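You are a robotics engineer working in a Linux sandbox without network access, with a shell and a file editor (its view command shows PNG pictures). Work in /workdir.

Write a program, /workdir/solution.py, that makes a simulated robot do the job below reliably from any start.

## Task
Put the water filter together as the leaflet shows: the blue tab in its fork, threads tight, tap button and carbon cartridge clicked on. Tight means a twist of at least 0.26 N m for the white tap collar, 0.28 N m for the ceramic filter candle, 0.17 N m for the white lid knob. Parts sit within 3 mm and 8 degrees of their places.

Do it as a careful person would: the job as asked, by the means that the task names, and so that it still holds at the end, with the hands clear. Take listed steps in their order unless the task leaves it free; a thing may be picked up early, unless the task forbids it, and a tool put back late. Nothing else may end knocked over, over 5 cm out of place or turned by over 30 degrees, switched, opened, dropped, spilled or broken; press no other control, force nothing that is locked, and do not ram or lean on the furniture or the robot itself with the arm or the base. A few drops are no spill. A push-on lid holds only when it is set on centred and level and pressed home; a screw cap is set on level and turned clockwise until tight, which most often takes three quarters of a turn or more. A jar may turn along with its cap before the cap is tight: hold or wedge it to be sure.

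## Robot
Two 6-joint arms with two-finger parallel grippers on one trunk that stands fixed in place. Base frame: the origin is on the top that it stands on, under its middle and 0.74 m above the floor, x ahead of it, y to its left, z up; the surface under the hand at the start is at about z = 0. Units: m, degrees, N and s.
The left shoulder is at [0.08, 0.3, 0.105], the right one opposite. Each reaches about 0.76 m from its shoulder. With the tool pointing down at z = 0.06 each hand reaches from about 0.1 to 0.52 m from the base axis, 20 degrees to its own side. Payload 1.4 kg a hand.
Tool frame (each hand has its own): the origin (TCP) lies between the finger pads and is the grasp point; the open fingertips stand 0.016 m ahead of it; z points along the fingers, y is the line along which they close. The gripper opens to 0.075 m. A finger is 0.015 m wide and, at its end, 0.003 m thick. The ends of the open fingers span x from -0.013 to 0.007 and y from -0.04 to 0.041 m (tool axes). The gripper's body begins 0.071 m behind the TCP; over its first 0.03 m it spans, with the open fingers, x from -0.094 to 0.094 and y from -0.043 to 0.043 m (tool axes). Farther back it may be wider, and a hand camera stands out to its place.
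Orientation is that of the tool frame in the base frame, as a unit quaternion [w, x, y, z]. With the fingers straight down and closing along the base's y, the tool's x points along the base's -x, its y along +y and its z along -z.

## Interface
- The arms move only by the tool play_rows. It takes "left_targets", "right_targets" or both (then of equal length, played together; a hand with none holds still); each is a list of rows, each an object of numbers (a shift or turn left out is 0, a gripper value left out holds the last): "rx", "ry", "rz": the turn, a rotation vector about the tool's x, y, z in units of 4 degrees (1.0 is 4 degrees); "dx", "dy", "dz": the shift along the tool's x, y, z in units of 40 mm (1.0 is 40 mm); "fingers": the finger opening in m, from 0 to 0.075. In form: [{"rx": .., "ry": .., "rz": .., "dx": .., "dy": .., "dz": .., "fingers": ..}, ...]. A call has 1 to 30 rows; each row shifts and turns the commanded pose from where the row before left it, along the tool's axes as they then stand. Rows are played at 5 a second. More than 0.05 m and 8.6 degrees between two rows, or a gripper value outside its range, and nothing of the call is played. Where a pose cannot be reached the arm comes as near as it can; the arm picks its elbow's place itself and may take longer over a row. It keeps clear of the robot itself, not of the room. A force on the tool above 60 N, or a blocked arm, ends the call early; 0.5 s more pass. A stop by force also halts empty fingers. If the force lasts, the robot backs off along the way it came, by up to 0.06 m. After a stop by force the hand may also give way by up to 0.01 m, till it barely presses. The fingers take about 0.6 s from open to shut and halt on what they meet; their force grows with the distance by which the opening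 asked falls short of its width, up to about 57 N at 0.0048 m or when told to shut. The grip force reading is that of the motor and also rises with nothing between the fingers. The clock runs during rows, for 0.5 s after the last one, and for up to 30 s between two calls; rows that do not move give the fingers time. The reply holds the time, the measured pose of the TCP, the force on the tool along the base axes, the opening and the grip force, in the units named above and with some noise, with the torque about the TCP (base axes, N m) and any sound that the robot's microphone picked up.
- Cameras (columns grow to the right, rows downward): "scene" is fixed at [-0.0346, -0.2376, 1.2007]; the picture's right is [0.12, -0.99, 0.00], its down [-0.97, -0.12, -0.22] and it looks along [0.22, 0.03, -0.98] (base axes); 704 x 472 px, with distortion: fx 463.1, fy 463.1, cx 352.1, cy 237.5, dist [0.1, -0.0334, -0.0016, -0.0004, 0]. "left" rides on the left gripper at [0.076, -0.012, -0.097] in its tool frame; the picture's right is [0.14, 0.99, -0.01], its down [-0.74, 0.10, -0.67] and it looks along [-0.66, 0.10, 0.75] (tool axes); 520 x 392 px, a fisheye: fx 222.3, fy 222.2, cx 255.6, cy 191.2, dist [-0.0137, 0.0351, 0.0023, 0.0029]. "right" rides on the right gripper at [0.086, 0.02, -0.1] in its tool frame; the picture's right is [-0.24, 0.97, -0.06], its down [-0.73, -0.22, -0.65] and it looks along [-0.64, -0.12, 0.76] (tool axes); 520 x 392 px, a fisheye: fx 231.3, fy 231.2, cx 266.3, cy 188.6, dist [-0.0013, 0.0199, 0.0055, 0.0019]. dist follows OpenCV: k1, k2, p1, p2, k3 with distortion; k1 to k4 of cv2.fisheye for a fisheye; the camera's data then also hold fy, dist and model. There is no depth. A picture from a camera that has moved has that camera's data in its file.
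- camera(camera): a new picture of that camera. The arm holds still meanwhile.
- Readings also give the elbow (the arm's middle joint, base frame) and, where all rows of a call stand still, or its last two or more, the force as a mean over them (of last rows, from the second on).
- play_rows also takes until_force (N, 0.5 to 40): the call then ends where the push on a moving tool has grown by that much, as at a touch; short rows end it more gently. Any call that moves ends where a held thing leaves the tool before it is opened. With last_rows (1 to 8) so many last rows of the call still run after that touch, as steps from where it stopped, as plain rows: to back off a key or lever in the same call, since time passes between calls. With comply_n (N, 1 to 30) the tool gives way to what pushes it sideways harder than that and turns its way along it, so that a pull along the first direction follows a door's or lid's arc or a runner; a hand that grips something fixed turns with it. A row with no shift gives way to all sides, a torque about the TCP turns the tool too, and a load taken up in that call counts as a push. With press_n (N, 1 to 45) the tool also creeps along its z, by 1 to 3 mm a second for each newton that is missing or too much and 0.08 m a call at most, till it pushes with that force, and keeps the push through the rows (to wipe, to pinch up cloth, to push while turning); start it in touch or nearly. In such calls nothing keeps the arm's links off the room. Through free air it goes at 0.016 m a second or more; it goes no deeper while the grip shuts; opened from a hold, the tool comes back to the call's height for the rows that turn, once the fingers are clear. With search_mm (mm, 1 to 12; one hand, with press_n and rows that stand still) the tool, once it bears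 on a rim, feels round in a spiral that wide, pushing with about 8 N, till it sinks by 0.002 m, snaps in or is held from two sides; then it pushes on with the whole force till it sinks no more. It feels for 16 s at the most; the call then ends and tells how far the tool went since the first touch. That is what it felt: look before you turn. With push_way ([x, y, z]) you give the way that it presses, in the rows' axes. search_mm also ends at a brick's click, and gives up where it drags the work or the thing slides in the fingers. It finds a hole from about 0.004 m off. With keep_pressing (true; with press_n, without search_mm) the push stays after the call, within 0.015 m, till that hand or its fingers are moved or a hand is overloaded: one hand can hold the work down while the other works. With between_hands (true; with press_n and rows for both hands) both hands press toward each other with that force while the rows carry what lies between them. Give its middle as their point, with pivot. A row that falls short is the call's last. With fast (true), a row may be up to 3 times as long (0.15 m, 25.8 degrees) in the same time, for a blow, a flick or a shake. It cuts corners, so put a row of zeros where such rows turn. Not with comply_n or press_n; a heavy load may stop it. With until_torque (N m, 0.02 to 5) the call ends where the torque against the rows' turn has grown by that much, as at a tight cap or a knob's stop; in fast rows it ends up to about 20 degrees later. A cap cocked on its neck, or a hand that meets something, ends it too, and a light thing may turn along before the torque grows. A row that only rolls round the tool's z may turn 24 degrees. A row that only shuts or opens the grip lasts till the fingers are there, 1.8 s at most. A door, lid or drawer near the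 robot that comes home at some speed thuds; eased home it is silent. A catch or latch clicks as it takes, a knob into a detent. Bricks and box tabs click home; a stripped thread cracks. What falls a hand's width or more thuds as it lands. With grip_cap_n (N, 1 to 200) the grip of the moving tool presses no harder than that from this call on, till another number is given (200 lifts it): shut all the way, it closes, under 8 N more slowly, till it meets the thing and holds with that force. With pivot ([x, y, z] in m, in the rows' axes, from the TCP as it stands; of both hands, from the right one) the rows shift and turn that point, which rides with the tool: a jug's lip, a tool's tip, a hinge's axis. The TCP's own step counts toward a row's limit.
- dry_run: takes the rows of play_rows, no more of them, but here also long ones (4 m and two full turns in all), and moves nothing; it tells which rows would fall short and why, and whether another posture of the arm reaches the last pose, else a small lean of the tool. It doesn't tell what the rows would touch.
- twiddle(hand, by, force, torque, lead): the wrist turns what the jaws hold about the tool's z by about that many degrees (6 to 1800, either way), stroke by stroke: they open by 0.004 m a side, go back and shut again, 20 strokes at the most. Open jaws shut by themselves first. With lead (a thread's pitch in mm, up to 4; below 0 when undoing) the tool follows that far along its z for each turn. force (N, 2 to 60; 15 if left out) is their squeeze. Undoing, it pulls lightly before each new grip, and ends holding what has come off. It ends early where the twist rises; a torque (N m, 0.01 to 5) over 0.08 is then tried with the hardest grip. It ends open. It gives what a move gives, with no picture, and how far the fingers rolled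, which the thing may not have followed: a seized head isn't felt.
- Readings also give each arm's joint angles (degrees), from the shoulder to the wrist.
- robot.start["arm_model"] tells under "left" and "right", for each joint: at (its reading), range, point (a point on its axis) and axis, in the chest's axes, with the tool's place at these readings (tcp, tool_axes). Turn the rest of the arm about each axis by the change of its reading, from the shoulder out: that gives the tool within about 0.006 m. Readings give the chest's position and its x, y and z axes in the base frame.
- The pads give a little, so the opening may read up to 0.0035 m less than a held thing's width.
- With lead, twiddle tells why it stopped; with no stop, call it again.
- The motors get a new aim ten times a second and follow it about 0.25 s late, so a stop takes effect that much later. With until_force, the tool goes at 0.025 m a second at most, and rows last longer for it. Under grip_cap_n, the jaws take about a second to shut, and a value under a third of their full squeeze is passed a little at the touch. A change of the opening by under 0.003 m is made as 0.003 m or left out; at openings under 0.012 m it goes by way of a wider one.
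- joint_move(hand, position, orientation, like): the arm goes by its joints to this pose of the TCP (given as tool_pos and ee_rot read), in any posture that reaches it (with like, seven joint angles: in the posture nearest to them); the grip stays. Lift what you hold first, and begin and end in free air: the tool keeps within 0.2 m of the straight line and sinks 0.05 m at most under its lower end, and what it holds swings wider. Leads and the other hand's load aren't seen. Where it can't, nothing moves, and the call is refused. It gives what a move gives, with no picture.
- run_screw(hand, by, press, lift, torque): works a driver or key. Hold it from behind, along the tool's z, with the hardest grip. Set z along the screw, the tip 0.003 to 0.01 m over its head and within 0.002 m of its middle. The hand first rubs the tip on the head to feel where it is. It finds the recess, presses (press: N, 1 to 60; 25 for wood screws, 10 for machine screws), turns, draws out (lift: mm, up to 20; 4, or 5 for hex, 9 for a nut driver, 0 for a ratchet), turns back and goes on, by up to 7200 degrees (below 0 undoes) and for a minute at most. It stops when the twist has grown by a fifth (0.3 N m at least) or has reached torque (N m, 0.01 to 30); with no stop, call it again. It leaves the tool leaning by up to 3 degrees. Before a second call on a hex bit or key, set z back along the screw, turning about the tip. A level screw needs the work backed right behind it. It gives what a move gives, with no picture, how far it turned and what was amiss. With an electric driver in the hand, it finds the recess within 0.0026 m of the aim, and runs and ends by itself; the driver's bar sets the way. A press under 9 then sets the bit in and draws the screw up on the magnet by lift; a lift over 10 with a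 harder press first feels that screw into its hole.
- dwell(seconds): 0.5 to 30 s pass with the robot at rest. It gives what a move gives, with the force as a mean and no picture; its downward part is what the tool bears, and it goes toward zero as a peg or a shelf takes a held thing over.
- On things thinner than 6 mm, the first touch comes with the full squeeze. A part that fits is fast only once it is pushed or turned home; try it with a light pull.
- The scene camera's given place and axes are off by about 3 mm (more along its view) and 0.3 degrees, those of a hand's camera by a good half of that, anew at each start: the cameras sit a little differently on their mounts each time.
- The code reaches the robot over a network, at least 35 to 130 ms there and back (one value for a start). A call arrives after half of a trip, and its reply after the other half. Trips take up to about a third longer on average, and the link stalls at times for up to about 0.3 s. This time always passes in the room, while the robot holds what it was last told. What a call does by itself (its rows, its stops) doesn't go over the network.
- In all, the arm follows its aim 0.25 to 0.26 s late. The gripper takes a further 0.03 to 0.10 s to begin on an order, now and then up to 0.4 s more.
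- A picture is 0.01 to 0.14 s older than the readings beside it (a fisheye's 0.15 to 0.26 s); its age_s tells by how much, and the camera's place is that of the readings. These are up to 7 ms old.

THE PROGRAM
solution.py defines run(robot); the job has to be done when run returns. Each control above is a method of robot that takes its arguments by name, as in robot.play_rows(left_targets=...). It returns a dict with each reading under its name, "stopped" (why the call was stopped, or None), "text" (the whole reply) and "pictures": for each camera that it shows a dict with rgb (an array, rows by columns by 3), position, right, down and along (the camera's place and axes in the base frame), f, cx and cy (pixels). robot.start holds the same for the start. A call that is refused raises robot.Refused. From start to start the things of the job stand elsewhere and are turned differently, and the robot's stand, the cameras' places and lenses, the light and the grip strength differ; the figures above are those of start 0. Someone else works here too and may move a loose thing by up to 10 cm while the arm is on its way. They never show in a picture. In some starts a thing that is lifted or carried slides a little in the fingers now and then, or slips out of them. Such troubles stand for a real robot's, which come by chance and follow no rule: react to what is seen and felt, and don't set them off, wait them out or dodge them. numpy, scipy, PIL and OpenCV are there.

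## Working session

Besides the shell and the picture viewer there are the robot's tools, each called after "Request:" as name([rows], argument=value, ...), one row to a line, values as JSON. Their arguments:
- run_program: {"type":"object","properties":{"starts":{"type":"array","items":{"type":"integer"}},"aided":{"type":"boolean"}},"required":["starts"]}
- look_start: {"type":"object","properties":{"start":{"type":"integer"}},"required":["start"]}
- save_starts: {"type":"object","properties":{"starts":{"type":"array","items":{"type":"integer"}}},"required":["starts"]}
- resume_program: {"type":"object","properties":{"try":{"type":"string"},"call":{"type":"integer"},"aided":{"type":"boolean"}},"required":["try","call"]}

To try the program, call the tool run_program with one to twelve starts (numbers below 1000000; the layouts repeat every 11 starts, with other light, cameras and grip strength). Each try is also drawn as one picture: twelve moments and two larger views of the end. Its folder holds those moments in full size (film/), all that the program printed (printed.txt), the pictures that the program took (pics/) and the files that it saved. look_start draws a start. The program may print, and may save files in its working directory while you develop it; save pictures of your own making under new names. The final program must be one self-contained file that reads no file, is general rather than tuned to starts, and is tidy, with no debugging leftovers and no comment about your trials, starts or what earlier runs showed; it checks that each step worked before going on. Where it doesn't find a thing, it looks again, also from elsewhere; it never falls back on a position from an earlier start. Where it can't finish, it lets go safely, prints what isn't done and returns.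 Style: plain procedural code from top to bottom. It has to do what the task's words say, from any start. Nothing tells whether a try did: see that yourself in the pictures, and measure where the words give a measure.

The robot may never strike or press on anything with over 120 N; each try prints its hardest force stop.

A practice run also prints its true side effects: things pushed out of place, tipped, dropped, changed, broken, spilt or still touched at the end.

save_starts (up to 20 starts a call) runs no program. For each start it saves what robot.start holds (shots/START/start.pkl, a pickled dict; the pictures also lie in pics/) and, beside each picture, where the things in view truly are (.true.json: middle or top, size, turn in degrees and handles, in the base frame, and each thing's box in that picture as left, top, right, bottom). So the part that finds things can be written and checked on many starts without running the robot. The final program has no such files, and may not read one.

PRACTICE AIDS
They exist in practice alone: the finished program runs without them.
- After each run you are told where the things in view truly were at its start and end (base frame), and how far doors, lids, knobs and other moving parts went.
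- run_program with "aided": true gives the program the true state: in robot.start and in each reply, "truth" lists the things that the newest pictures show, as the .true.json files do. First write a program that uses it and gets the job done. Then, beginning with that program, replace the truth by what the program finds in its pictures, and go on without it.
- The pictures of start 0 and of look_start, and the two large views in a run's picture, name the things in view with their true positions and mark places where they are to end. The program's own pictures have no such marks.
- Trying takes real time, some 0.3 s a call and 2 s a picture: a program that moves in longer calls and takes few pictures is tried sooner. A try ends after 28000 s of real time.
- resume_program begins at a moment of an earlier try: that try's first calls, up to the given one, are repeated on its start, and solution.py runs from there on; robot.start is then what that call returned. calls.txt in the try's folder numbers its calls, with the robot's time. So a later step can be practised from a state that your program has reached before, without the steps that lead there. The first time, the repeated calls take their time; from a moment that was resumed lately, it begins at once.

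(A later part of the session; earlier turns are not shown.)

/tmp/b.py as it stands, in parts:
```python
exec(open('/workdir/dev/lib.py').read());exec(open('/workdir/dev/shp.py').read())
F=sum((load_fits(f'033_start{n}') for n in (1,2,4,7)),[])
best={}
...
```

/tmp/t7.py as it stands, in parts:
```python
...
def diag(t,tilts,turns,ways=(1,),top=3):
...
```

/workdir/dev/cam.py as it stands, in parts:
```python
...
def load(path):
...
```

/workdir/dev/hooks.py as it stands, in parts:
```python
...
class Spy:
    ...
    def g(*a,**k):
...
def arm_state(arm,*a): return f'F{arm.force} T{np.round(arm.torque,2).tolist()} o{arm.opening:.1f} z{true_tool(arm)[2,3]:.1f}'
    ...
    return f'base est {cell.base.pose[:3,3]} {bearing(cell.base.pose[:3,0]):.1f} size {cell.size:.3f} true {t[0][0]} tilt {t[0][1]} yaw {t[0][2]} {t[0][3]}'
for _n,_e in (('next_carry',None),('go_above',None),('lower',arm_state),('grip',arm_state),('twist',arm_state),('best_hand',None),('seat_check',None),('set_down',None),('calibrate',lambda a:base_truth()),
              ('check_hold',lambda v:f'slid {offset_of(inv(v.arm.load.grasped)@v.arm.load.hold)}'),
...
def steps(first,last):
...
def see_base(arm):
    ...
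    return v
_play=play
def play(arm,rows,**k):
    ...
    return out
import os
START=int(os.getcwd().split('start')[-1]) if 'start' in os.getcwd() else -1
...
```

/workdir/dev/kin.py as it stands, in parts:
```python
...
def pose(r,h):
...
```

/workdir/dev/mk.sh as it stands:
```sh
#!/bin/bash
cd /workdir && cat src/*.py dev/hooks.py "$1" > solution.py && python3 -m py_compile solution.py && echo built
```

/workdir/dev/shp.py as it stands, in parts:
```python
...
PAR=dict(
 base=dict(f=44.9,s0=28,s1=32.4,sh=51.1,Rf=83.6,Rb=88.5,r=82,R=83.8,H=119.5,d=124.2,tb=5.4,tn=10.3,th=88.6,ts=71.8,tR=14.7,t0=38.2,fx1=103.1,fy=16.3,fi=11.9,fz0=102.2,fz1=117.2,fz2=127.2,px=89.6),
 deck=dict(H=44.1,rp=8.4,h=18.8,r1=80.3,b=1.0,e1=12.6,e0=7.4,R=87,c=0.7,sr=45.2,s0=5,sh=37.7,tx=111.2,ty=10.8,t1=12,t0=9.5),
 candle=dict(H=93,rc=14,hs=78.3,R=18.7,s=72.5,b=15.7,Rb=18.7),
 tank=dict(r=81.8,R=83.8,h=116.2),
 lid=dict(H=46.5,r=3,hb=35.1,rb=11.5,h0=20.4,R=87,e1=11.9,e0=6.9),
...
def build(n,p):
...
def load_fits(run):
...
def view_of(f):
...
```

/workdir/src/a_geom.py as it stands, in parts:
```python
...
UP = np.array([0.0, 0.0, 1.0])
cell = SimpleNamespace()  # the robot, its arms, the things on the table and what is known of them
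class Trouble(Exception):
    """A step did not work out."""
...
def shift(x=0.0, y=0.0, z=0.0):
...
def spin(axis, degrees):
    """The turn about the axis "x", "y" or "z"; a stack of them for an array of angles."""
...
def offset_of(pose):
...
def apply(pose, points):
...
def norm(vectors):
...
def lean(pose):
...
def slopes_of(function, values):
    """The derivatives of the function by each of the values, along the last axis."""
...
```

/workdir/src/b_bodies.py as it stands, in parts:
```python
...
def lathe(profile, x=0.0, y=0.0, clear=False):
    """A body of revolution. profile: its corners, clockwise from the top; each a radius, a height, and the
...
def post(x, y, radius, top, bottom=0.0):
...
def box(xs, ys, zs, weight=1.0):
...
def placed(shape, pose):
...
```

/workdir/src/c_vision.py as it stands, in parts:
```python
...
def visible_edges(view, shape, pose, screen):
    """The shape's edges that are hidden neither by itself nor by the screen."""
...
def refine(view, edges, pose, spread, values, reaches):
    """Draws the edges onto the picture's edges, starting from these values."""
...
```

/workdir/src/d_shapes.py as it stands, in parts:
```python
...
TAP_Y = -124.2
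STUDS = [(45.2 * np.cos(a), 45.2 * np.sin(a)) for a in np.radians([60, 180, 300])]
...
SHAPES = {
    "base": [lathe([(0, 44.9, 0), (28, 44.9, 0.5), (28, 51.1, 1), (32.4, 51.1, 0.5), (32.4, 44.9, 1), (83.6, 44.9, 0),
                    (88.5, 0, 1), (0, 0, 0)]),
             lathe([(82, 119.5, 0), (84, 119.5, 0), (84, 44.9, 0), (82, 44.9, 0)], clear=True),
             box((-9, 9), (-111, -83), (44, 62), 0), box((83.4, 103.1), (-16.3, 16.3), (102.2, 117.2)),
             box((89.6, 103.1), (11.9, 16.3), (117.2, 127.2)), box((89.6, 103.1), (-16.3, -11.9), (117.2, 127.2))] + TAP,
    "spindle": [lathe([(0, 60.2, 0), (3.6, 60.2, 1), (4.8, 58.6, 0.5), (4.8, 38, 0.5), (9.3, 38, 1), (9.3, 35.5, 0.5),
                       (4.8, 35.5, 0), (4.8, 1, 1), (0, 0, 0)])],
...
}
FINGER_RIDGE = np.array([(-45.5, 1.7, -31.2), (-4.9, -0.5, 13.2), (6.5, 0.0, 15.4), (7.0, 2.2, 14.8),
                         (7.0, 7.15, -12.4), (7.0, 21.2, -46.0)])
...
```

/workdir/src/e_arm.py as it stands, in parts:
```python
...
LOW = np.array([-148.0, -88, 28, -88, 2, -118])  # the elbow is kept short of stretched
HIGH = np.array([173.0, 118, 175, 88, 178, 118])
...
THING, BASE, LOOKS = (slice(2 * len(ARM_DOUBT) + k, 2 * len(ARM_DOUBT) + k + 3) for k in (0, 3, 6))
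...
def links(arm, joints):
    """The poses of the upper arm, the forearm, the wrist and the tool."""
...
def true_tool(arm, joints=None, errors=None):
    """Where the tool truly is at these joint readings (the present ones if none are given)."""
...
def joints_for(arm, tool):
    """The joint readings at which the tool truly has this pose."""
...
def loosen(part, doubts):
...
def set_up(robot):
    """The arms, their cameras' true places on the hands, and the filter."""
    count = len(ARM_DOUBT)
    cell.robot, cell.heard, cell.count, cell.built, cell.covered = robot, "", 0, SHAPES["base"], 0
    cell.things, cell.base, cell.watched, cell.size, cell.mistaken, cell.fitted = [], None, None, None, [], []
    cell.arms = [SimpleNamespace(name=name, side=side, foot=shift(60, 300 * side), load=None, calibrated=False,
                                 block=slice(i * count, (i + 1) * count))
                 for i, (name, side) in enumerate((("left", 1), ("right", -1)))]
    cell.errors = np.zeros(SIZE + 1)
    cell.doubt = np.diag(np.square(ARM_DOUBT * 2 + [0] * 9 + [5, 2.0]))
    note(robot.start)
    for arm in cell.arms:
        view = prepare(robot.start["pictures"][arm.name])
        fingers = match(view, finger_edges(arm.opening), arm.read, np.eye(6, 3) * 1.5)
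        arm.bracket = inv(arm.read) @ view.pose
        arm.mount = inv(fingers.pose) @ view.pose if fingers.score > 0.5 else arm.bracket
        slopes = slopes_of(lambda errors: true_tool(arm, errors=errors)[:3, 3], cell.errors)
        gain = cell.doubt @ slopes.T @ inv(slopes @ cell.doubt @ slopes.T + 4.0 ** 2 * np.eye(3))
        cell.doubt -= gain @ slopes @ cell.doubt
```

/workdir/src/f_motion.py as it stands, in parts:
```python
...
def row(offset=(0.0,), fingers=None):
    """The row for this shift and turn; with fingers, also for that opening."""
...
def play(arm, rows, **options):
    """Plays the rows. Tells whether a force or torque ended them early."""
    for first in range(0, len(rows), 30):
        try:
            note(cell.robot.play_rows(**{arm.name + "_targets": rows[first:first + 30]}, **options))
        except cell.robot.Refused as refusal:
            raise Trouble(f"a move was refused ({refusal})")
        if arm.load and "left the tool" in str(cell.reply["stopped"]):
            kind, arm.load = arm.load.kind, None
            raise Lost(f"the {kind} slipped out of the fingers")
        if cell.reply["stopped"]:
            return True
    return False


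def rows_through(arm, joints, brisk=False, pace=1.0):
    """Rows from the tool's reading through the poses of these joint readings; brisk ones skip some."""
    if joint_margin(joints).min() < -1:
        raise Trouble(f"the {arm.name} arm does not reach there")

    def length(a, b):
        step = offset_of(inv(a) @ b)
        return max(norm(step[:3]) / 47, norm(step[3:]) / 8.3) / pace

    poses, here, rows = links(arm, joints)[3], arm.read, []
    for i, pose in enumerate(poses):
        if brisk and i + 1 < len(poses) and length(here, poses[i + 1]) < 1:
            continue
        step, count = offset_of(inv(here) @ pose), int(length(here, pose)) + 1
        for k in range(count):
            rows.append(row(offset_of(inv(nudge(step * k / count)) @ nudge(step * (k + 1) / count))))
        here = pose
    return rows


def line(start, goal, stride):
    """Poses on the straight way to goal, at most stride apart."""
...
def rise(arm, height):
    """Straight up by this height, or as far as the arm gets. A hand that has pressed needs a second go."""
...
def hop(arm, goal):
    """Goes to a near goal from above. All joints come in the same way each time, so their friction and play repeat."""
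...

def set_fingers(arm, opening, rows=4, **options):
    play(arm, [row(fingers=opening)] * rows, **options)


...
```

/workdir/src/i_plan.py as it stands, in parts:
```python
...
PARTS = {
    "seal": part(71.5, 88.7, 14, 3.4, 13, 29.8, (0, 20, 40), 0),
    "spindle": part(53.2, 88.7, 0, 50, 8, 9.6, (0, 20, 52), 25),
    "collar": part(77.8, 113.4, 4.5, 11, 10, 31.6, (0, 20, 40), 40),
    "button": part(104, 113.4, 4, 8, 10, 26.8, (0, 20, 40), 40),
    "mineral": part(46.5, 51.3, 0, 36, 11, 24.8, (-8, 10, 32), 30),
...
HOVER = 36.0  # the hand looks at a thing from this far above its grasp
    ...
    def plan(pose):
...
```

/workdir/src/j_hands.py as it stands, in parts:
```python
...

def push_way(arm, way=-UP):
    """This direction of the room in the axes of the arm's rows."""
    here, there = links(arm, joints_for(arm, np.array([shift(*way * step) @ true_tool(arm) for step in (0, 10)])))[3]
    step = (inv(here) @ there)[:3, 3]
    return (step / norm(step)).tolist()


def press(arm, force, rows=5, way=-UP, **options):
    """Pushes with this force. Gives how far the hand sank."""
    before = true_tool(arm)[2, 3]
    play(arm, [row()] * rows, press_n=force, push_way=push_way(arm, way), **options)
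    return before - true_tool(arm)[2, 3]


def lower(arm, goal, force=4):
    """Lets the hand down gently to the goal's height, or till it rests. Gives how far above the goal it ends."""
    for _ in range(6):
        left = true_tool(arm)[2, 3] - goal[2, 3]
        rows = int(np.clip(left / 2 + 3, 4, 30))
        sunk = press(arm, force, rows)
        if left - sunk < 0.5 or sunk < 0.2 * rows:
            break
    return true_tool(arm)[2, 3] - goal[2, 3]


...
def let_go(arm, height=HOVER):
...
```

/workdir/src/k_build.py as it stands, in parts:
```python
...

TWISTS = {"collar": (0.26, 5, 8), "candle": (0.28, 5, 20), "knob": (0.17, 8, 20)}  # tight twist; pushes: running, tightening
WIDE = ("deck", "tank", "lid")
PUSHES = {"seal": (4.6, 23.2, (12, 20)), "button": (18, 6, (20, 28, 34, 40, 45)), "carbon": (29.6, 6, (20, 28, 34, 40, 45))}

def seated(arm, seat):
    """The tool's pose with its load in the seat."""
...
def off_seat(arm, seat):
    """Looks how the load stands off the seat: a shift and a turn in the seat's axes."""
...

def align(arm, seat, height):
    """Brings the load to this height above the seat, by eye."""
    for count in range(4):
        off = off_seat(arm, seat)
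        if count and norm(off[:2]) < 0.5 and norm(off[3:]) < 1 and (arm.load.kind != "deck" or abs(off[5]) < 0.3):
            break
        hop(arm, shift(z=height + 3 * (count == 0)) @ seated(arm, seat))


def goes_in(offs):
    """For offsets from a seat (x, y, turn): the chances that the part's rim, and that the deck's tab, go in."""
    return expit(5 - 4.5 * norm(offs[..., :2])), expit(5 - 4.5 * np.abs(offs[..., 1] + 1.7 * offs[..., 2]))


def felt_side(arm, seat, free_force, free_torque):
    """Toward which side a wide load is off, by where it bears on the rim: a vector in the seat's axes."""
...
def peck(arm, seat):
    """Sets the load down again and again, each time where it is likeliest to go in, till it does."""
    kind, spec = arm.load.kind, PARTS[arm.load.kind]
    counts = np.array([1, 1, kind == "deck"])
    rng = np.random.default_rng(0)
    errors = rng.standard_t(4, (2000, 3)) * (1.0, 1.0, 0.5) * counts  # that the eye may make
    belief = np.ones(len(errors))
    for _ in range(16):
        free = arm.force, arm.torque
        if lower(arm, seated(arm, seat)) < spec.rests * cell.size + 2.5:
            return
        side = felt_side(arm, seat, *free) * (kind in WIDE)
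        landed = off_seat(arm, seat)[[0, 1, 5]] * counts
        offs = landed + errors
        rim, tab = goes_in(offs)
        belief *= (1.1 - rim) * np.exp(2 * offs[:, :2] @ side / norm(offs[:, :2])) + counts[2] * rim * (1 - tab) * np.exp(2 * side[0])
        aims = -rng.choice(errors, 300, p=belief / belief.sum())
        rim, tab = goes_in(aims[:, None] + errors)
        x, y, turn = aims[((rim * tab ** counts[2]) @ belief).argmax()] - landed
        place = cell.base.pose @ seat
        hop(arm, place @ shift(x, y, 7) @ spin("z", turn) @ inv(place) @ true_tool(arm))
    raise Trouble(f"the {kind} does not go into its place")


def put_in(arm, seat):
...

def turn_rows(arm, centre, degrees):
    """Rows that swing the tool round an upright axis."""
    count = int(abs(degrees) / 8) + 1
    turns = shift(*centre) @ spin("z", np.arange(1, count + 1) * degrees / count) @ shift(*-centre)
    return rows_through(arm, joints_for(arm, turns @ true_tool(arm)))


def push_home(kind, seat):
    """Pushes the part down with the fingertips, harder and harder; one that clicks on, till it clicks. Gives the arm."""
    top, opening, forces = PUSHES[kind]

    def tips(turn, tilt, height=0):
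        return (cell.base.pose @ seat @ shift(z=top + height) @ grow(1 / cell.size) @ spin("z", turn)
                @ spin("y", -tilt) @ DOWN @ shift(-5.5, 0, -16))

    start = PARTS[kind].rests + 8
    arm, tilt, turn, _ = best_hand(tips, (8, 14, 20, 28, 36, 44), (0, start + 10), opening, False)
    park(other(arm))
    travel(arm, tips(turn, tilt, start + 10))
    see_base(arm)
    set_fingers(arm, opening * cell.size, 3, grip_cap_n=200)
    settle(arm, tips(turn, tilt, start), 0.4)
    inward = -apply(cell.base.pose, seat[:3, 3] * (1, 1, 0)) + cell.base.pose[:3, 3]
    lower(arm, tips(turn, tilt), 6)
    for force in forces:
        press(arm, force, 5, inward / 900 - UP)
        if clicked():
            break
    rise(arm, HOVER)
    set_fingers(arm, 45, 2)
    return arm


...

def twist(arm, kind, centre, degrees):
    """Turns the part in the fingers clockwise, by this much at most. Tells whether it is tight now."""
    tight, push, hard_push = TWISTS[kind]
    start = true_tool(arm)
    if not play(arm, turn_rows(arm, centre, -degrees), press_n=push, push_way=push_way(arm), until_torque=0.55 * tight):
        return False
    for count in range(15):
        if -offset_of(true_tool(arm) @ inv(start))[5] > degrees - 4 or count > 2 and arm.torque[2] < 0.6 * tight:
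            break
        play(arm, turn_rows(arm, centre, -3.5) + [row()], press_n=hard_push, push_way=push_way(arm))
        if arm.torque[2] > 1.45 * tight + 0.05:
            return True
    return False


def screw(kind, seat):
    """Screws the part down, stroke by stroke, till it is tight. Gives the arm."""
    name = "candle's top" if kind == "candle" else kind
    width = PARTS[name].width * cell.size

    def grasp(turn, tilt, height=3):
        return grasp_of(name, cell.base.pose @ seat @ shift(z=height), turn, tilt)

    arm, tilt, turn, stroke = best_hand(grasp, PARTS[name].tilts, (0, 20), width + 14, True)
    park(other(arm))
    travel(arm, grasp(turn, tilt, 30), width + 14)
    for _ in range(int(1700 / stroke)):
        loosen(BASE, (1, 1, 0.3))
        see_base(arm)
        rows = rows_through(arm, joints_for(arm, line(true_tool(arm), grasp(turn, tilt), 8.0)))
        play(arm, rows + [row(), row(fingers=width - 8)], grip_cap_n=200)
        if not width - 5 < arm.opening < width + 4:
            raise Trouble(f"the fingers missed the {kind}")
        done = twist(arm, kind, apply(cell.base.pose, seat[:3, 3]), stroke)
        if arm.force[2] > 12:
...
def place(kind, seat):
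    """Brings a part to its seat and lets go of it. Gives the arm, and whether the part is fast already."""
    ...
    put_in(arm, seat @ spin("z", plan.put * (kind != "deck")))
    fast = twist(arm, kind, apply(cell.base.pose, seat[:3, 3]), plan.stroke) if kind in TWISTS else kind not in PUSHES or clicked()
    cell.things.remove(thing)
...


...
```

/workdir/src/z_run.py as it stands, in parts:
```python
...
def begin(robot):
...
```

View /tmp/m.jpg

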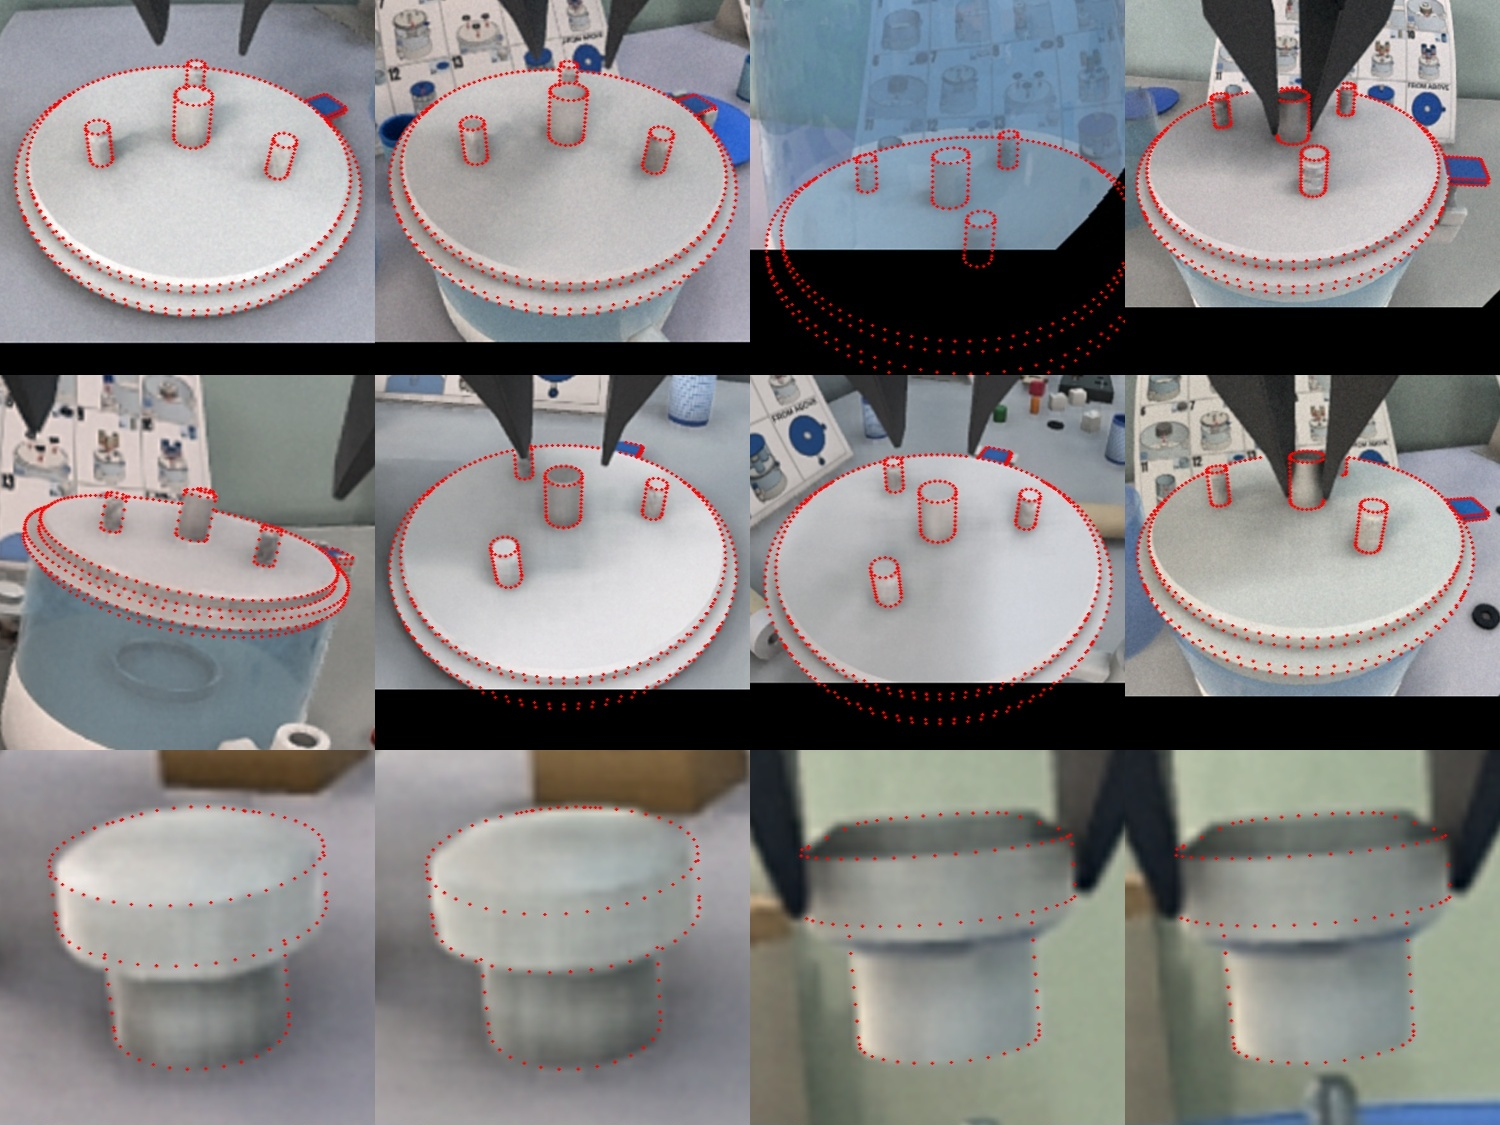

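```bash
cd /workdir && python3 - <<'E'
p='dev/shp.py';s=open(p).read()
import re
s=re.sub(r" knob=dict\(.*"," knob=dict(H=28.5,rt=13.5,R=17.3,e1=25.5,e0=17.8,rb=14,h0=14.8,r=11.6),",s)
s=re.sub(r"    if n=='knob'.*","    if n=='knob': return [lathe([(0,g.H,0),(g.rt,g.H,.3),(g.R,g.e1,1),(g.R,g.e0,.5),(g.rb,g.h0,.5),(g.r,g.h0,0),(g.r,0,1),(0,0,0)])]",s)
s=re.sub(r" deck=dict\(.*"," deck=dict(H=44.1,rp=8.5,h=19.8,r1=79.9,b=2.1,e1=12.6,e0=7.2,R=87,c=0.3,sr=45.1,s0=5,sh=38.1,tx=110.8,ty=10.3,t1=11.8,t0=8.2),",s)
s=re.sub(r" candle=dict\(.*"," candle=dict(H=93,rc=14.5,hs=79.6,R=19.2,s=72.8,b=16,Rb=19.3),",s)
s=re.sub(r" base=dict\(.*"," base=dict(f=44.5,s0=28.1,s1=32.4,sh=51.1,Rf=84.5,Rb=88.5,r=82,R=83.8,H=119.6,d=124.1,tb=5.4,tn=10.4,th=88.4,ts=71.8,tR=14.8,t0=38.1,fx1=103,fy=16.4,fi=11.8,fz0=102.3,fz1=117.1,fz2=126.9,px=89.6),",s)
s=re.sub(r" lid=dict\(.*"," lid=dict(H=46.8,r=3,hb=35.3,rb=11.4,h0=20.5,R=87,e1=12.2,e0=7),",s)
s+='''
def rebuilt(shape):
    B={k:build(k,PAR[k]) for k in {b['id'][0] for b in shape} if k in PAR}
    return [dict(B[b['id'][0]][b['id'][1]],id=b['id'],pose=b['pose']@inv(SHAPES[b['id'][0]][b['id'][1]]['pose'])@B[b['id'][0]][b['id'][1]]['pose']) if b['id'][0] in B else b for b in shape]
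def bests(F):
    best={}
    for f in F:
        k=(f['path'],tuple(f['kinds']))
        if k not in best or f['found'].score>best[k]['found'].score: best[k]=f
    return list(best.values())
def refit(f,S,Q,sp,screen=None):
    v=view_of(f)
    for _ in range(3): r=refine(v,visible_edges(v,S,Q,f['screen']+(screen or [])),Q,np.diag(sp),np.zeros(6),(2,1.5));Q=r.pose
    return r
'''
open(p,'w').write(s)
E
python3 /tmp/b.py knob
```

```text
knob 9
0 rms 0.318 score 0.515
1 rms 0.28 score 0.549
2 rms 0.256 score 0.532
3 rms 0.254 score 0.525
H=29.2(0.2), rt=13.0(0.3), e1=25.8(0.2), e0=17.8(0.1), rb=14.5(0.3), h0=15.6(0.2), r=11.7(0.1)
```

```bash
cd /workdir && sed -i "s/ knob=dict(.*/ knob=dict(H=29.2,rt=13,R=17.3,e1=25.8,e0=17.8,rb=14.5,h0=15.6,r=11.7),/" dev/shp.py && cat > /tmp/c.py <<'E'
exec(open('/workdir/dev/lib.py').read());exec(open('/workdir/dev/shp.py').read())
F=bests(sum((load_fits(r) for r in sys.argv[1:]),[]))
def rel(f,Qb,Qp,seat,kind,tag,sc):
    eye=apply(inv(Qb@seat),f['cam'][:3,3]);u=-eye[:2]/norm(eye[:2]);o=offset_of(inv(Qb@seat)@Qp)
    print(f['run'],f['call'],kind,tag,'fwd %.1f side %.1f z %.1f dist %.0f eyez %.0f lean %.1f'%(o[:2]@u,o[1]*u[0]-o[0]*u[1],o[2],norm(eye[:2]),eye[2],lean(inv(Qb)@Qp)),np.round(sc,2))
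for i,f in enumerate(F):
    for kind in ('knob','candle'):
        if kind in f['kinds'] and len(f['kinds'])>1 and f['found'].score>0.58 and f['call']%3==0:
            P=[b for b in f['shape'] if b['id'][0]==kind][-1:];R=rebuilt([b for b in f['shape'] if b is not P[0]]);Q=f['found'].pose
            rb=refit(f,R,Q,[3,3,3,1,1,2.],placed(P,Q));rp=refit(f,build(kind,PAR[kind]),rb.pose@P[0]['pose'],[4,4,4,2,2,.01],placed(R,Q))
            rel(f,rb.pose,rp.pose,P[0]['pose'],kind,'on',(rb.score,rp.score))
    if f['who']=='check_hold' and F[i-1]['path']==f['path'] and F[i-1]['who']=='locate':
        g=F[i-1];kind=f['kinds'][0];o=inv(g['found'].pose)@f['found'].pose
        seat=min((shift(*xy,PARTS[kind].seat) for xy in STUDS+[(0,0),(0,TAP_Y)]),key=lambda s:norm((s-o)[:3,3]))
        if (o-seat)[2,3]<PARTS[kind].rests+3.2:
            rb=refit(g,rebuilt(g['shape']),g['found'].pose,[3,3,3,.2,.2,1.]);rp=refit(f,rebuilt(f['shape']),f['found'].pose,[4,4,4,1,1,1])
            rel(f,g['found'].pose,f['found'].pose,seat,kind,'IN old',(g['found'].score,f['found'].score))
            rel(f,rb.pose,rp.pose,seat,kind,'IN new',(rb.score,rp.score))
E
python3 /tmp/c.py 033_start{1,2,4,7}
```

```text
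033_start1 38 deck IN old fwd -1.4 side 0.5 z 2.1 dist 135 eyez 81 lean 1.0 [0.66 0.59]
033_start1 38 deck IN new fwd -1.1 side 0.3 z 1.6 dist 134 eyez 81 lean 0.9 [0.69 0.61]
033_start1 74 tank IN old fwd -0.3 side 0.8 z 1.9 dist 165 eyez 101 lean 0.1 [0.53 0.57]
033_start1 74 tank IN new fwd -0.1 side 0.7 z 1.4 dist 165 eyez 100 lean 0.4 [0.55 0.59]
033_start1 97 lid IN old fwd -0.7 side 0.4 z 1.1 dist 135 eyez 62 lean 0.2 [0.44 0.85]
033_start1 97 lid IN new fwd -0.0 side 0.4 z 0.1 dist 135 eyez 61 lean 0.2 [0.43 0.87]
033_start1 126 knob IN old fwd -3.7 side -0.4 z 5.7 dist 142 eyez 39 lean 1.4 [0.87 0.45]
033_start1 126 knob IN new fwd 2.9 side -0.4 z 4.1 dist 143 eyez 40 lean 0.4 [0.85 0.63]
033_start1 135 knob on fwd 4.0 side -0.4 z 0.0 dist 135 eyez 5 lean 2.0 [0.85 0.56]
033_start1 147 knob on fwd -1.8 side 0.1 z -0.2 dist 135 eyez 4 lean 1.8 [0.85 0.41]
033_start1 159 knob on fwd -0.0 side 0.3 z 0.3 dist 137 eyez 6 lean 0.2 [0.84 0.23]
033_start1 171 knob on fwd 0.3 side 0.2 z -0.4 dist 136 eyez 5 lean 0.5 [0.84 0.21]
033_start1 210 knob on fwd 1.3 side -0.1 z -0.7 dist 134 eyez 49 lean 0.7 [0.92 0.64]
033_start2 34 deck IN old fwd -0.6 side 1.6 z -0.2 dist 133 eyez 95 lean 0.3 [0.63 0.59]
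033_start2 34 deck IN new fwd -0.4 side 1.4 z -0.5 dist 133 eyez 94 lean 0.5 [0.65 0.61]
033_start2 62 washer IN old fwd -0.7 side 1.0 z 0.9 dist 121 eyez 90 lean 0.3 [0.62 0.63]
033_start2 62 washer IN new fwd 0.0 side 0.7 z 0.4 dist 121 eyez 89 lean 1.2 [0.61 0.64]
033_start2 82 candle IN old fwd 0.7 side -0.1 z 7.6 dist 142 eyez 24 lean 1.6 [0.56 0.58]
033_start2 82 candle IN new fwd 3.0 side -0.5 z 8.1 dist 142 eyez 24 lean 0.3 [0.53 0.55]
033_start2 99 candle on fwd 2.7 side -0.5 z 0.0 dist 145 eyez 53 lean 0.5 [0.59 0.67]
033_start2 150 candle on fwd 1.2 side 1.2 z -0.9 dist 134 eyez 99 lean 0.6 [0.52 0.51]
033_start4 44 deck IN old fwd -1.4 side -0.2 z 0.6 dist 123 eyez 94 lean 0.6 [0.72 0.68]
033_start4 44 deck IN new fwd -1.4 side -0.1 z 0.4 dist 123 eyez 94 lean 0.6 [0.73 0.68]
033_start4 60 washer IN old fwd -0.6 side 0.5 z 1.0 dist 116 eyez 84 lean 1.1 [0.67 0.61]
033_start4 60 washer IN new fwd -0.4 side 0.6 z 0.8 dist 116 eyez 83 lean 1.9 [0.64 0.6 ]
033_start4 87 candle IN old fwd -1.4 side -0.4 z 9.1 dist 137 eyez 29 lean 1.9 [0.64 0.71]
033_start4 87 candle IN new fwd 2.5 side -0.3 z 9.5 dist 136 eyez 29 lean 2.9 [0.59 0.71]
033_start4 120 candle on fwd 0.0 side -0.2 z -1.0 dist 138 eyez 81 lean 1.5 [0.68 0.5 ]
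033_start7 33 deck IN old fwd -1.6 side 1.1 z 0.6 dist 128 eyez 84 lean 1.0 [0.59 0.57]
033_start7 33 deck IN new fwd -1.5 side 0.8 z 0.3 dist 128 eyez 83 lean 1.2 [0.62 0.57]
033_start7 59 tank IN old fwd 0.2 side 0.8 z 1.7 dist 149 eyez 98 lean 0.3 [0.38 0.55]
033_start7 59 tank IN new fwd 0.2 side 0.6 z 1.4 dist 149 eyez 98 lean 0.4 [0.38 0.55]
```

```bash
cd /workdir && python3 - <<'E'
import re
p='src/d_shapes.py';s=open(p).read()
a=s.index('TAP_Y =');b=s.index('    "spindle"')
s=s[:a]+'''TAP_Y = -124.1
STUDS = [(45.1 * np.cos(a), 45.1 * np.sin(a)) for a in np.radians([60, 180, 300])]
TAP = [lathe([(5.4, 88.5, 1), (10.4, 88.5, 1), (10.4, 71.8, 0.5), (14.8, 71.8, 1), (14.8, 38.1, 1), (4.5, 38.1, 0),
              (4.5, 22, 0.5), (0, 22, 0), (0, 50, 0), (5.4, 50, 0)], 0, TAP_Y)]
SHAPES = {
    "base": [lathe([(0, 44.5, 0), (28.1, 44.5, 0.5), (28.1, 51.1, 1), (32.4, 51.1, 0.5), (32.4, 44.5, 1), (84.5, 44.5, 0),
                    (88.5, 0, 1), (0, 0, 0)]),
             lathe([(82, 119.6, 0), (83.8, 119.6, 0), (83.8, 44.5, 0), (82, 44.5, 0)], clear=True),
             box((-9, 9), (-111, -83), (44, 62), 0), box((83.4, 103), (-16.4, 16.4), (102.3, 117.1)),
             box((89.6, 103), (11.8, 16.4), (117.1, 127)), box((89.6, 103), (-16.4, -11.8), (117.1, 127))] + TAP,
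'''+s[b:]
a=s.index('    "deck"');b=s.index('FINGER_RIDGE')
s=s[:a]+'''    "deck": [lathe([(0, 44.1, 0), (8.5, 44.1, 1), (8.5, 19.8, 1), (77.8, 19.8, 0), (79.9, 17.7, 0.7), (79.9, 12.6, 0.3),
                    (87, 12.4, 0.3), (87, 7.2, 1), (80, 7.2, 0), (80, 0, 0), (0, 0, 0)]),
             box((86, 110.8), (-10.3, 10.3), (8.2, 11.8))] + [post(x, y, 5, 38.1, 19.8) for x, y in STUDS],
    "washer": [lathe([(5.9, 4.5, 1), (16.8, 4.5, 1), (16.8, 0, 1), (5.9, 0, 1)])],
    "candle": [lathe([(0, 92.8, 0), (12.7, 92.8, 0), (14.2, 91.3, 1), (14.2, 78.2, 1), (18.8, 71.6, 0), (18.8, 15.7, 1),
                      (18.9, 0, 1), (5.3, 0, 1), (5.3, 14, 0), (0, 14, 0)])],
    "sleeve": [lathe([(20.2, 69, 1), (22.9, 69, 1), (22.9, 62.3, 1), (22.9, 6, 1), (22.9, 0, 1), (20.2, 0, 0)])],
    "tank": [lathe([(81.7, 116, 0), (83.8, 116, 0), (83.8, 0, 0), (81.7, 0, 0)], clear=True)],
    "lid": [lathe([(0, 46.8, 0), (2, 46.8, 1), (3, 45.8, 0), (3, 35.3, 1), (11.4, 35.3, 1), (11.4, 20.5, 1),
                   (87, 12.2, 1), (87, 7, 1), (80, 7, 0), (80, 0, 0), (0, 0, 0)])],
    "knob": [lathe([(0, 28.7, 0), (12.8, 28.7, 0.3), (17, 25.4, 1), (17, 17.5, 0.5), (14.3, 15.3, 0.5), (11.5, 15.3, 0),
                    (11.5, 0, 1), (0, 0, 0)])],
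}
'''+s[b:]
open(p,'w').write(s)

p='src/e_arm.py';s=open(p).read()
s=s.replace("load=None, calibrated=False,\n","load=None, calibrated=False,\n").replace("block=slice(i * count","strain=0.0, block=slice(i * count")
open(p,'w').write(s)

p='src/f_motion.py';s=open(p).read()
s=s.replace('''ended them early."""
''','''ended them early."""
    arm.strain = 0.0
''')
s=s.replace('''    poses, here, rows = links(arm, joints)[3], arm.read, []
''','''    poses, here, rows = links(arm, joints)[3], links(arm, arm.joints + arm.strain)[3], []
''')
s=s.replace('''    play(arm, [row(fingers=opening)] * rows, **options)
''','''    play(arm, easing(arm) + [row(fingers=opening)] * rows, **options)
''')
s=s.replace('''def set_fingers(''','''def easing(arm):
    """Rows that end a push."""
    return rows_through(arm, np.array([arm.joints] * 3)) if np.any(arm.strain) else []


def set_fingers(''')
open(p,'w').write(s)

p='src/j_hands.py';s=open(p).read()
s=s.replace('''def push_way(''','''STIFFNESS = np.radians([350, 350, 350, 15, 15, 12]) * 1000  # of the joints, in N mm a degree


def push_way(''')
a=s.index('def press(');b=s.index('def lower(')
s=s[:a]+'''def press(arm, force, rows):
    """Goes down till the hand pushes with this light force. Gives how far it sank."""
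    before = true_tool(arm)[2, 3]
    play(arm, [row()] * rows, press_n=force, push_way=push_way(arm))
    return before - true_tool(arm)[2, 3]


def strain(arm, joints, point, force):
    """By how much the soft joints give at these readings, when the hand pushes on the point with this force."""
    held = apply(inv(true_tool(arm, joints)), point)
    return np.degrees(force @ slopes_of(lambda q: apply(true_tool(arm, q), held), joints)) / STIFFNESS


def bear(arm, point, force, turns, way=-UP, **options):
    """Pushes squarely on the point while the hand swings round it through these turns; the push stays on.
    The joints are sent on by as much as they give. Tells whether a torque ended the swing."""
    joints = joints_for(arm, shift(*point) @ spin("z", np.array(turns, float)) @ shift(*-point) @ true_tool(arm))
    strained = np.clip([q + strain(arm, q, point, force * way / norm(way)) for q in joints], LOW, HIGH)
    stopped = play(arm, rows_through(arm, strained), press_n=force - 2.5, push_way=push_way(arm, way), **options)
    arm.strain = 0.0 if stopped else strained[-1] - joints[-1]
    return stopped


'''+s[b:]
open(p,'w').write(s)

p='src/k_build.py';s=open(p).read()
a=s.index('def align(');b=s.index('def goes_in(')
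s=s[:a]+'''def align(arm, seat, height):
    """Brings the load to this height above the seat, by eye. A small part in a leaning hand slides ahead
    when it lands, so it is brought in a little short."""
    bottom = (true_tool(arm) @ arm.load.hold)[:3, 3]
    giving = true_tool(arm, arm.joints - strain(arm, arm.joints, bottom, -5 * UP)) @ arm.load.hold
    slide = (inv(cell.base.pose @ seat)[:3, :3] @ (giving[:3, 3] - bottom))[:2]
    seat = seat @ shift(*-0.3 * slide * max(1 - 6 / norm(slide), 0) * (arm.load.kind in TWISTS))
    for count, gain in enumerate((1, 1, 0.6, 0.5)):
        off = off_seat(arm, seat)
        if count and norm(off[:2]) < 0.7 and norm(off[3:]) < 1 and (arm.load.kind != "deck" or abs(off[5]) < 0.3):
            break
        hop(arm, shift(z=height + 3 * (count == 0)) @ seated(arm, seat @ shift(*off[:2] * (1 - gain))))


'''+s[b:]
a=s.index('    for _ in range(16):');b=s.index('    raise Trouble(f"the {kind} does not go into')
s=s[:a]+'''    for _ in range(16):
        before, free = arm.joints, (arm.force, arm.torque)
        if lower(arm, seated(arm, seat)) < spec.rests * cell.size + 2.5:
            return
        side = felt_side(arm, seat, *free) * (kind in WIDE)
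        rests = off_seat(arm, seat)[[0, 1, 5]] * counts
        place = cell.base.pose @ seat
        landed = offset_of(inv(place) @ true_tool(arm, before) @ arm.load.hold)[[0, 1, 5]] * counts
        offs = np.linspace(landed, rests, 7)[1:, None] + errors
        rim, tab = goes_in(offs)
        belief *= 1.15 - (rim * tab ** counts[2]).max(0)
        belief *= np.exp(2 * ((1 - rim[-1]) * (offs[-1, :, :2] @ side) / norm(offs[-1, :, :2]) + counts[2] * rim[-1] * side[0]))
        aims = -rng.choice(errors, 300, p=belief / belief.sum())
        rim, tab = goes_in(aims[:, None] + errors)
        x, y, turn = aims[((rim * tab ** counts[2]) @ belief).argmax()] - (0.7 * landed + 0.3 * rests)
        hop(arm, place @ shift(x, y, 7) @ spin("z", turn) @ inv(place) @ true_tool(arm))
'''+s[b:]
a=s.index('def turn_rows(');b=s.index('def push_home(')
s=s[:a]+s[b:]
s=s.replace('''        press(arm, force, 5, inward / 900 - UP)
''','''        bear(arm, apply(true_tool(arm), (5.5, 0, 16)), force, [0] * 5, inward / 650 - UP)
''')
a=s.index('def twist(');b=s.index('def screw(')
s=s[:a]+'''def twist(arm, kind, seat, degrees):
    """Turns the part in the fingers clockwise, by this much at most. Tells whether it is tight now.
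    For the last bit the hand bears down hard, so that nothing turns along."""
    tight, push, hard_push = TWISTS[kind]
    start = true_tool(arm)
    centre = np.r_[apply(cell.base.pose, seat[:3, 3])[:2], apply(start, (0, 0, 8))[2]]
    bear(arm, centre, push, [0])
    if not bear(arm, centre, push, np.linspace(0, -degrees, int(degrees / 7.5) + 2)[1:], until_torque=0.55 * tight):
        return False
    for count in range(20):
        felt = (arm.torque + np.cross(true_tool(arm)[:3, 3] - centre, arm.force) / 1000)[2]
        wanting = 1.4 * tight + 0.05 - felt
        if count and wanting < 0:
            return True
        if -offset_of(true_tool(arm) @ inv(start))[5] > degrees - 4 or count > 3 and felt < 0.6 * tight:
            break
        bear(arm, centre, hard_push, [-np.clip(1 + 10 * wanting, 1.5, 3.5) * (count > 0)] * 3)
    return False


'''+s[b:]
a=s.index('    for _ in range(int(1700');b=s.index('    rise(arm, HOVER)\n    raise Trouble(f"the {kind} does not get tight")')
s=s[:a]+'''    for _ in range(int(2400 / stroke)):
        loosen(BASE, (1, 1, 1))
        see_base(arm)
        rows = rows_through(arm, joints_for(arm, line(true_tool(arm), grasp(turn, tilt), 8.0)))
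        play(arm, rows + [row(), row(fingers=width - 8)], grip_cap_n=200)
        if not width - 5 < arm.opening < width + 4:
            raise Trouble(f"the fingers missed the {kind}")
        if twist(arm, kind, seat, stroke):
            let_go(arm)
            return arm
        rows, arm.strain = easing(arm) + [row(fingers=width + 14)], 0.0
        back = offset_of(grasp(turn, tilt) @ inv(true_tool(arm)))[5]
        turns = np.linspace(turn - back, turn, int(abs(back) / 14) + 2)[1:]
        play(arm, rows + rows_through(arm, joints_for(arm, grasp(turns, tilt, 4)), pace=1.8), fast=True)
'''+s[b:]
s=s.replace('twist(arm, kind, apply(cell.base.pose, seat[:3, 3]), plan.stroke)','twist(arm, kind, seat, plan.stroke)')
s=s.replace('(0.26, 5, 8), "candle": (0.28, 5, 20), "knob": (0.17, 8, 20)','(0.26, 7, 12), "candle": (0.28, 7, 24), "knob": (0.17, 7, 18)')
s=s.replace('(20, 28, 34, 40, 45)','(20, 28, 35, 42, 47.5)')
open(p,'w').write(s)

p='dev/hooks.py';s=open(p).read()
a=s.index('_play=play');b=s.index('import os')
s=s[:a]+'''_bear=bear
def bear(arm,point,force,turns,*a,**k):
    t=true_tool(arm);out=_bear(arm,point,force,turns,*a,**k)
    P('  bear',force,round(turns[-1],1),'moved',apply(true_tool(arm)@inv(t),point)-point,offset_of(true_tool(arm)@inv(t))[3:],arm_state(arm),np.round(arm.strain,0) if force>10 else '')
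    return out
'''+s[b:]
s=s.replace("('twist',arm_state),","")
open(p,'w').write(s)
E
cat > exp/e26.py <<'E'
def experiment(robot):
    begin(robot)
    if START in (3,5): return steps(0,6)
    steps(6,8);steps(10,11);steps(13,14)
ATTEMPTS=2
E
dev/mk.sh exp/e26.py
```

```text
built
```

Request:
run_program(starts=[2,3,4,5], aided=true)

```text
start 2: the program ran to its end; ended at 307 s after 151 calls; force stops 0; side effects: none; picture: runs/035_start2/film.png
truly, at the start (base frame, m): filter base middle [0.363, 0.059, 0.055], turned -97.0 degrees; red tap seal middle [0.322, -0.067, -0.001], turned -79.0 degrees; tap spindle middle [0.164, 0.047, 0.024], turned 4.0 degrees; mineral stone cartridge middle [0.503, 0.117, 0.015], turned -28.0 degrees; candle deck middle [0.465, -0.134, 0.017], turned -71.0 degrees; black rubber washer middle [0.287, -0.167, -0.001], turned 15.0 degrees; blue mesh sleeve middle [0.109, 0.188, 0.028], turned 135.0 degrees; black rubber washer middle [0.173, -0.008, -0.001], turned -139.0 degrees; blue mesh sleeve middle [0.278, -0.311, 0.028], turned 27.0 degrees; black rubber washer middle [0.255, -0.23, -0.001], turned -100.0 degrees; blue mesh sleeve middle [0.101, -0.067, 0.028], turned 83.0 degrees; clear upper tank middle [0.425, 0.285, 0.049], turned -77.0 degrees; blue filter lid middle [0.645, 0.426, 0.018], turned -172.0 degrees; white tap collar middle [0.092, 0.417, 0.006], turned 143.0 degrees; blue tap button middle [0.23, 0.219, 0.005], turned -95.0 degrees; black carbon cartridge middle [0.389, 0.541, 0.01], turned -3.0 degrees
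truly, at the end (base frame, m): filter base middle [0.362, 0.057, 0.055], turned -95.0 degrees; red tap seal middle [0.322, -0.067, -0.001], turned -79.0 degrees; tap spindle middle [0.164, 0.047, 0.024], turned 4.0 degrees; mineral stone cartridge middle [0.503, 0.117, 0.015], turned -28.0 degrees; candle deck middle [0.385, 0.051, 0.119], turned -95.0 degrees; black rubber washer middle [0.287, -0.167, -0.001], turned 15.0 degrees; blue mesh sleeve middle [0.109, 0.188, 0.028], turned 135.0 degrees; blue mesh sleeve middle [0.278, -0.311, 0.028], turned 27.0 degrees; black rubber washer middle [0.255, -0.23, -0.001], turned -100.0 degrees; blue mesh sleeve middle [0.42, 0.038, 0.148], turned 139.0 degrees; clear upper tank middle [0.425, 0.285, 0.049], turned -77.0 degrees; blue filter lid middle [0.645, 0.426, 0.018], turned -172.0 degrees; white tap collar middle [0.092, 0.417, 0.006], turned 143.0 degrees; black carbon cartridge middle [0.389, 0.541, 0.01], turned -3.0 degrees; ceramic filter candle middle [0.551, -0.01, 0.014], turned 162.0 degrees; ceramic filter candle middle [0.448, -0.285, 0.014], turned -167.0 degrees

start 3: the program ran to its end; ended at 66 s after 20 calls; force stops 0; side effects: none; picture: runs/035_start3/film.png
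truly, at the start (base frame, m): filter base middle [0.414, -0.049, 0.06], turned -75.0 degrees; red tap seal middle [0.135, -0.32, 0.001], turned -10.0 degrees; tap spindle middle [0.463, -0.379, 0.028], turned 150.0 degrees; mineral stone cartridge middle [0.149, 0.201, 0.018], turned -159.0 degrees; candle deck middle [0.583, 0.403, 0.02], turned -77.0 degrees; black rubber washer middle [0.337, 0.147, 0.001], turned 64.0 degrees; blue mesh sleeve middle [0.384, 0.47, 0.032], turned 106.0 degrees; blue mesh sleeve middle [0.331, 0.42, 0.032], turned 93.0 degrees; black rubber washer middle [0.308, -0.311, 0.001], turned 119.0 degrees; blue mesh sleeve middle [0.092, -0.127, 0.032], turned -43.0 degrees; clear upper tank middle [0.473, 0.207, 0.054], turned -116.0 degrees; blue filter lid middle [0.447, -0.239, 0.021], turned 84.0 degrees; white tap collar middle [0.253, 0.299, 0.008], turned -9.0 degrees; blue tap button middle [0.156, 0.35, 0.007], turned -50.0 degrees; black carbon cartridge middle [0.391, 0.362, 0.013], turned -98.0 degrees; ceramic filter candle middle [0.332, -0.173, 0.017], turned -96.0 degrees
truly, at the end (base frame, m): filter base middle [0.414, -0.049, 0.06], turned -75.0 degrees; red tap seal middle [0.135, -0.32, 0.001], turned -10.0 degrees; tap spindle middle [0.463, -0.379, 0.028], turned 150.0 degrees; mineral stone cartridge middle [0.149, 0.201, 0.018], turned -159.0 degrees; candle deck middle [0.583, 0.403, 0.02], turned -77.0 degrees; black rubber washer middle [0.337, 0.147, 0.001], turned 64.0 degrees; blue mesh sleeve middle [0.384, 0.47, 0.032], turned 106.0 degrees; black rubber washer middle [0.132, -0.417, 0.001], turned 30.0 degrees; blue mesh sleeve middle [0.331, 0.42, 0.032], turned 93.0 degrees; black rubber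 washer middle [0.308, -0.311, 0.001], turned 119.0 degrees; blue mesh sleeve middle [0.092, -0.127, 0.032], turned -43.0 degrees; clear upper tank middle [0.473, 0.207, 0.054], turned -116.0 degrees; blue filter lid middle [0.447, -0.239, 0.021], turned 84.0 degrees; white tap collar middle [0.253, 0.299, 0.008], turned -9.0 degrees; blue tap button middle [0.156, 0.35, 0.007], turned -50.0 degrees; black carbon cartridge middle [0.391, 0.362, 0.013], turned -98.0 degrees
Trouble('the seal could not be fitted')

start 4: the program ran to its end; ended at 300 s after 146 calls; force stops 0; side effects: none; picture: runs/035_start4/film.png
truly, at the start (base frame, m): filter base middle [0.347, 0.131, 0.055], turned -91.0 degrees; red tap seal middle [0.23, 0.504, -0.004], turned 157.0 degrees; tap spindle middle [0.261, 0.635, 0.023], turned -12.0 degrees; mineral stone cartridge middle [0.386, 0.461, 0.013], turned 180.0 degrees; candle deck middle [0.445, -0.06, 0.015], turned -18.0 degrees; black rubber washer middle [0.121, -0.127, -0.004], turned -165.0 degrees; blue mesh sleeve middle [0.159, 0.54, 0.027], turned 58.0 degrees; black rubber washer middle [0.188, 0.046, -0.004], turned 137.0 degrees; blue mesh sleeve middle [0.239, -0.233, 0.027], turned -94.0 degrees; black rubber washer middle [0.352, -0.317, -0.004], turned -153.0 degrees; blue mesh sleeve middle [0.628, -0.153, 0.027], turned -40.0 degrees; clear upper tank middle [0.484, 0.375, 0.049], turned -87.0 degrees; blue filter lid middle [0.441, 0.624, 0.016], turned -83.0 degrees; white tap collar middle [0.361, 0.4, 0.003], turned 71.0 degrees; blue tap button middle [0.232, 0.315, 0.002], turned 1.0 degrees; black carbon cartridge middle [0.343, 0.344, 0.008], turned 21.0 degrees
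truly, at the end (base frame, m): filter base middle [0.347, 0.13, 0.055], turned -90.0 degrees; red tap seal middle [0.23, 0.504, -0.004], turned 157.0 degrees; tap spindle middle [0.261, 0.635, 0.023], turned -12.0 degrees; mineral stone cartridge middle [0.386, 0.461, 0.013], turned 180.0 degrees; candle deck middle [0.372, 0.125, 0.124], turned -90.0 degrees; blue mesh sleeve middle [0.159, 0.54, 0.027], turned 58.0 degrees; black rubber washer middle [0.188, 0.046, -0.004], turned 137.0 degrees; blue mesh sleeve middle [0.411, 0.115, 0.154], turned -56.0 degrees; black rubber washer middle [0.352, -0.317, -0.004], turned -153.0 degrees; blue mesh sleeve middle [0.628, -0.153, 0.027], turned -40.0 degrees; clear upper tank middle [0.484, 0.375, 0.049], turned -87.0 degrees; blue filter lid middle [0.441, 0.624, 0.016], turned -83.0 degrees; white tap collar middle [0.361, 0.4, 0.003], turned 71.0 degrees; blue tap button middle [0.232, 0.315, 0.002], turned 1.0 degrees; black carbon cartridge middle [0.343, 0.344, 0.008], turned 21.0 degrees; ceramic filter candle middle [0.516, 0.197, 0.012], turned -2.0 degrees

start 5: the program ran to its end; ended at 157 s after 72 calls; force stops 0; side effects: none; picture: runs/035_start5/film.png
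truly, at the start (base frame, m): filter base middle [0.354, 0.237, 0.049], turned -97.0 degrees; red tap seal middle [0.479, -0.211, -0.006], turned -123.0 degrees; tap spindle middle [0.309, -0.053, 0.019], turned 138.0 degrees; mineral stone cartridge middle [0.149, 0.233, 0.01], turned -113.0 degrees; candle deck middle [0.622, 0.634, 0.012], turned -89.0 degrees; black rubber washer middle [0.265, 0.102, -0.006], turned -126.0 degrees; blue mesh sleeve middle [0.175, 0.336, 0.023], turned 33.0 degrees; black rubber washer middle [0.06, 0.1, -0.006], turned -149.0 degrees; blue mesh sleeve middle [0.338, -0.107, 0.023], turned -107.0 degrees; black rubber washer middle [0.163, 0.151, -0.006], turned 130.0 degrees; blue mesh sleeve middle [0.267, 0.481, 0.023], turned 176.0 degrees; clear upper tank middle [0.559, 0.359, 0.043], turned -90.0 degrees; blue filter lid middle [0.469, -0.062, 0.013], turned 23.0 degrees; white tap collar middle [0.106, 0.527, 0.001], turned -155.0 degrees; blue tap button middle [0.269, 0.558, 0.0], turned -17.0 degrees; black carbon cartridge middle [0.402, 0.625, 0.005], turned -156.0 degrees
truly, at the end (base frame, m): filter base middle [0.354, 0.237, 0.049], turned -98.0 degrees; red tap seal middle [0.477, -0.175, -0.006], turned -22.0 degrees; tap spindle middle [0.309, -0.053, 0.019], turned 138.0 degrees; mineral stone cartridge middle [0.149, 0.233, 0.01], turned -113.0 degrees; candle deck middle [0.622, 0.634, 0.012], turned -89.0 degrees; black rubber washer middle [0.265, 0.102, -0.006], turned -126.0 degrees; blue mesh sleeve middle [0.175, 0.336, 0.023], turned 33.0 degrees; black rubber washer middle [0.06, 0.1, -0.006], turned -149.0 degrees; blue mesh sleeve middle [0.338, -0.107, 0.023], turned -107.0 degrees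; black rubber washer middle [0.163, 0.151, -0.006], turned 130.0 degrees; blue mesh sleeve middle [0.267, 0.481, 0.023], turned 176.0 degrees; clear upper tank middle [0.559, 0.359, 0.043], turned -90.0 degrees; blue filter lid middle [0.469, -0.062, 0.013], turned 23.0 degrees; white tap collar middle [0.106, 0.527, 0.001], turned -155.0 degrees; blue tap button middle [0.269, 0.558, 0.0], turned -17.0 degrees; black carbon cartridge middle [0.402, 0.625, 0.005], turned -156.0 degrees
Trouble('the seal could not be fitted')
```

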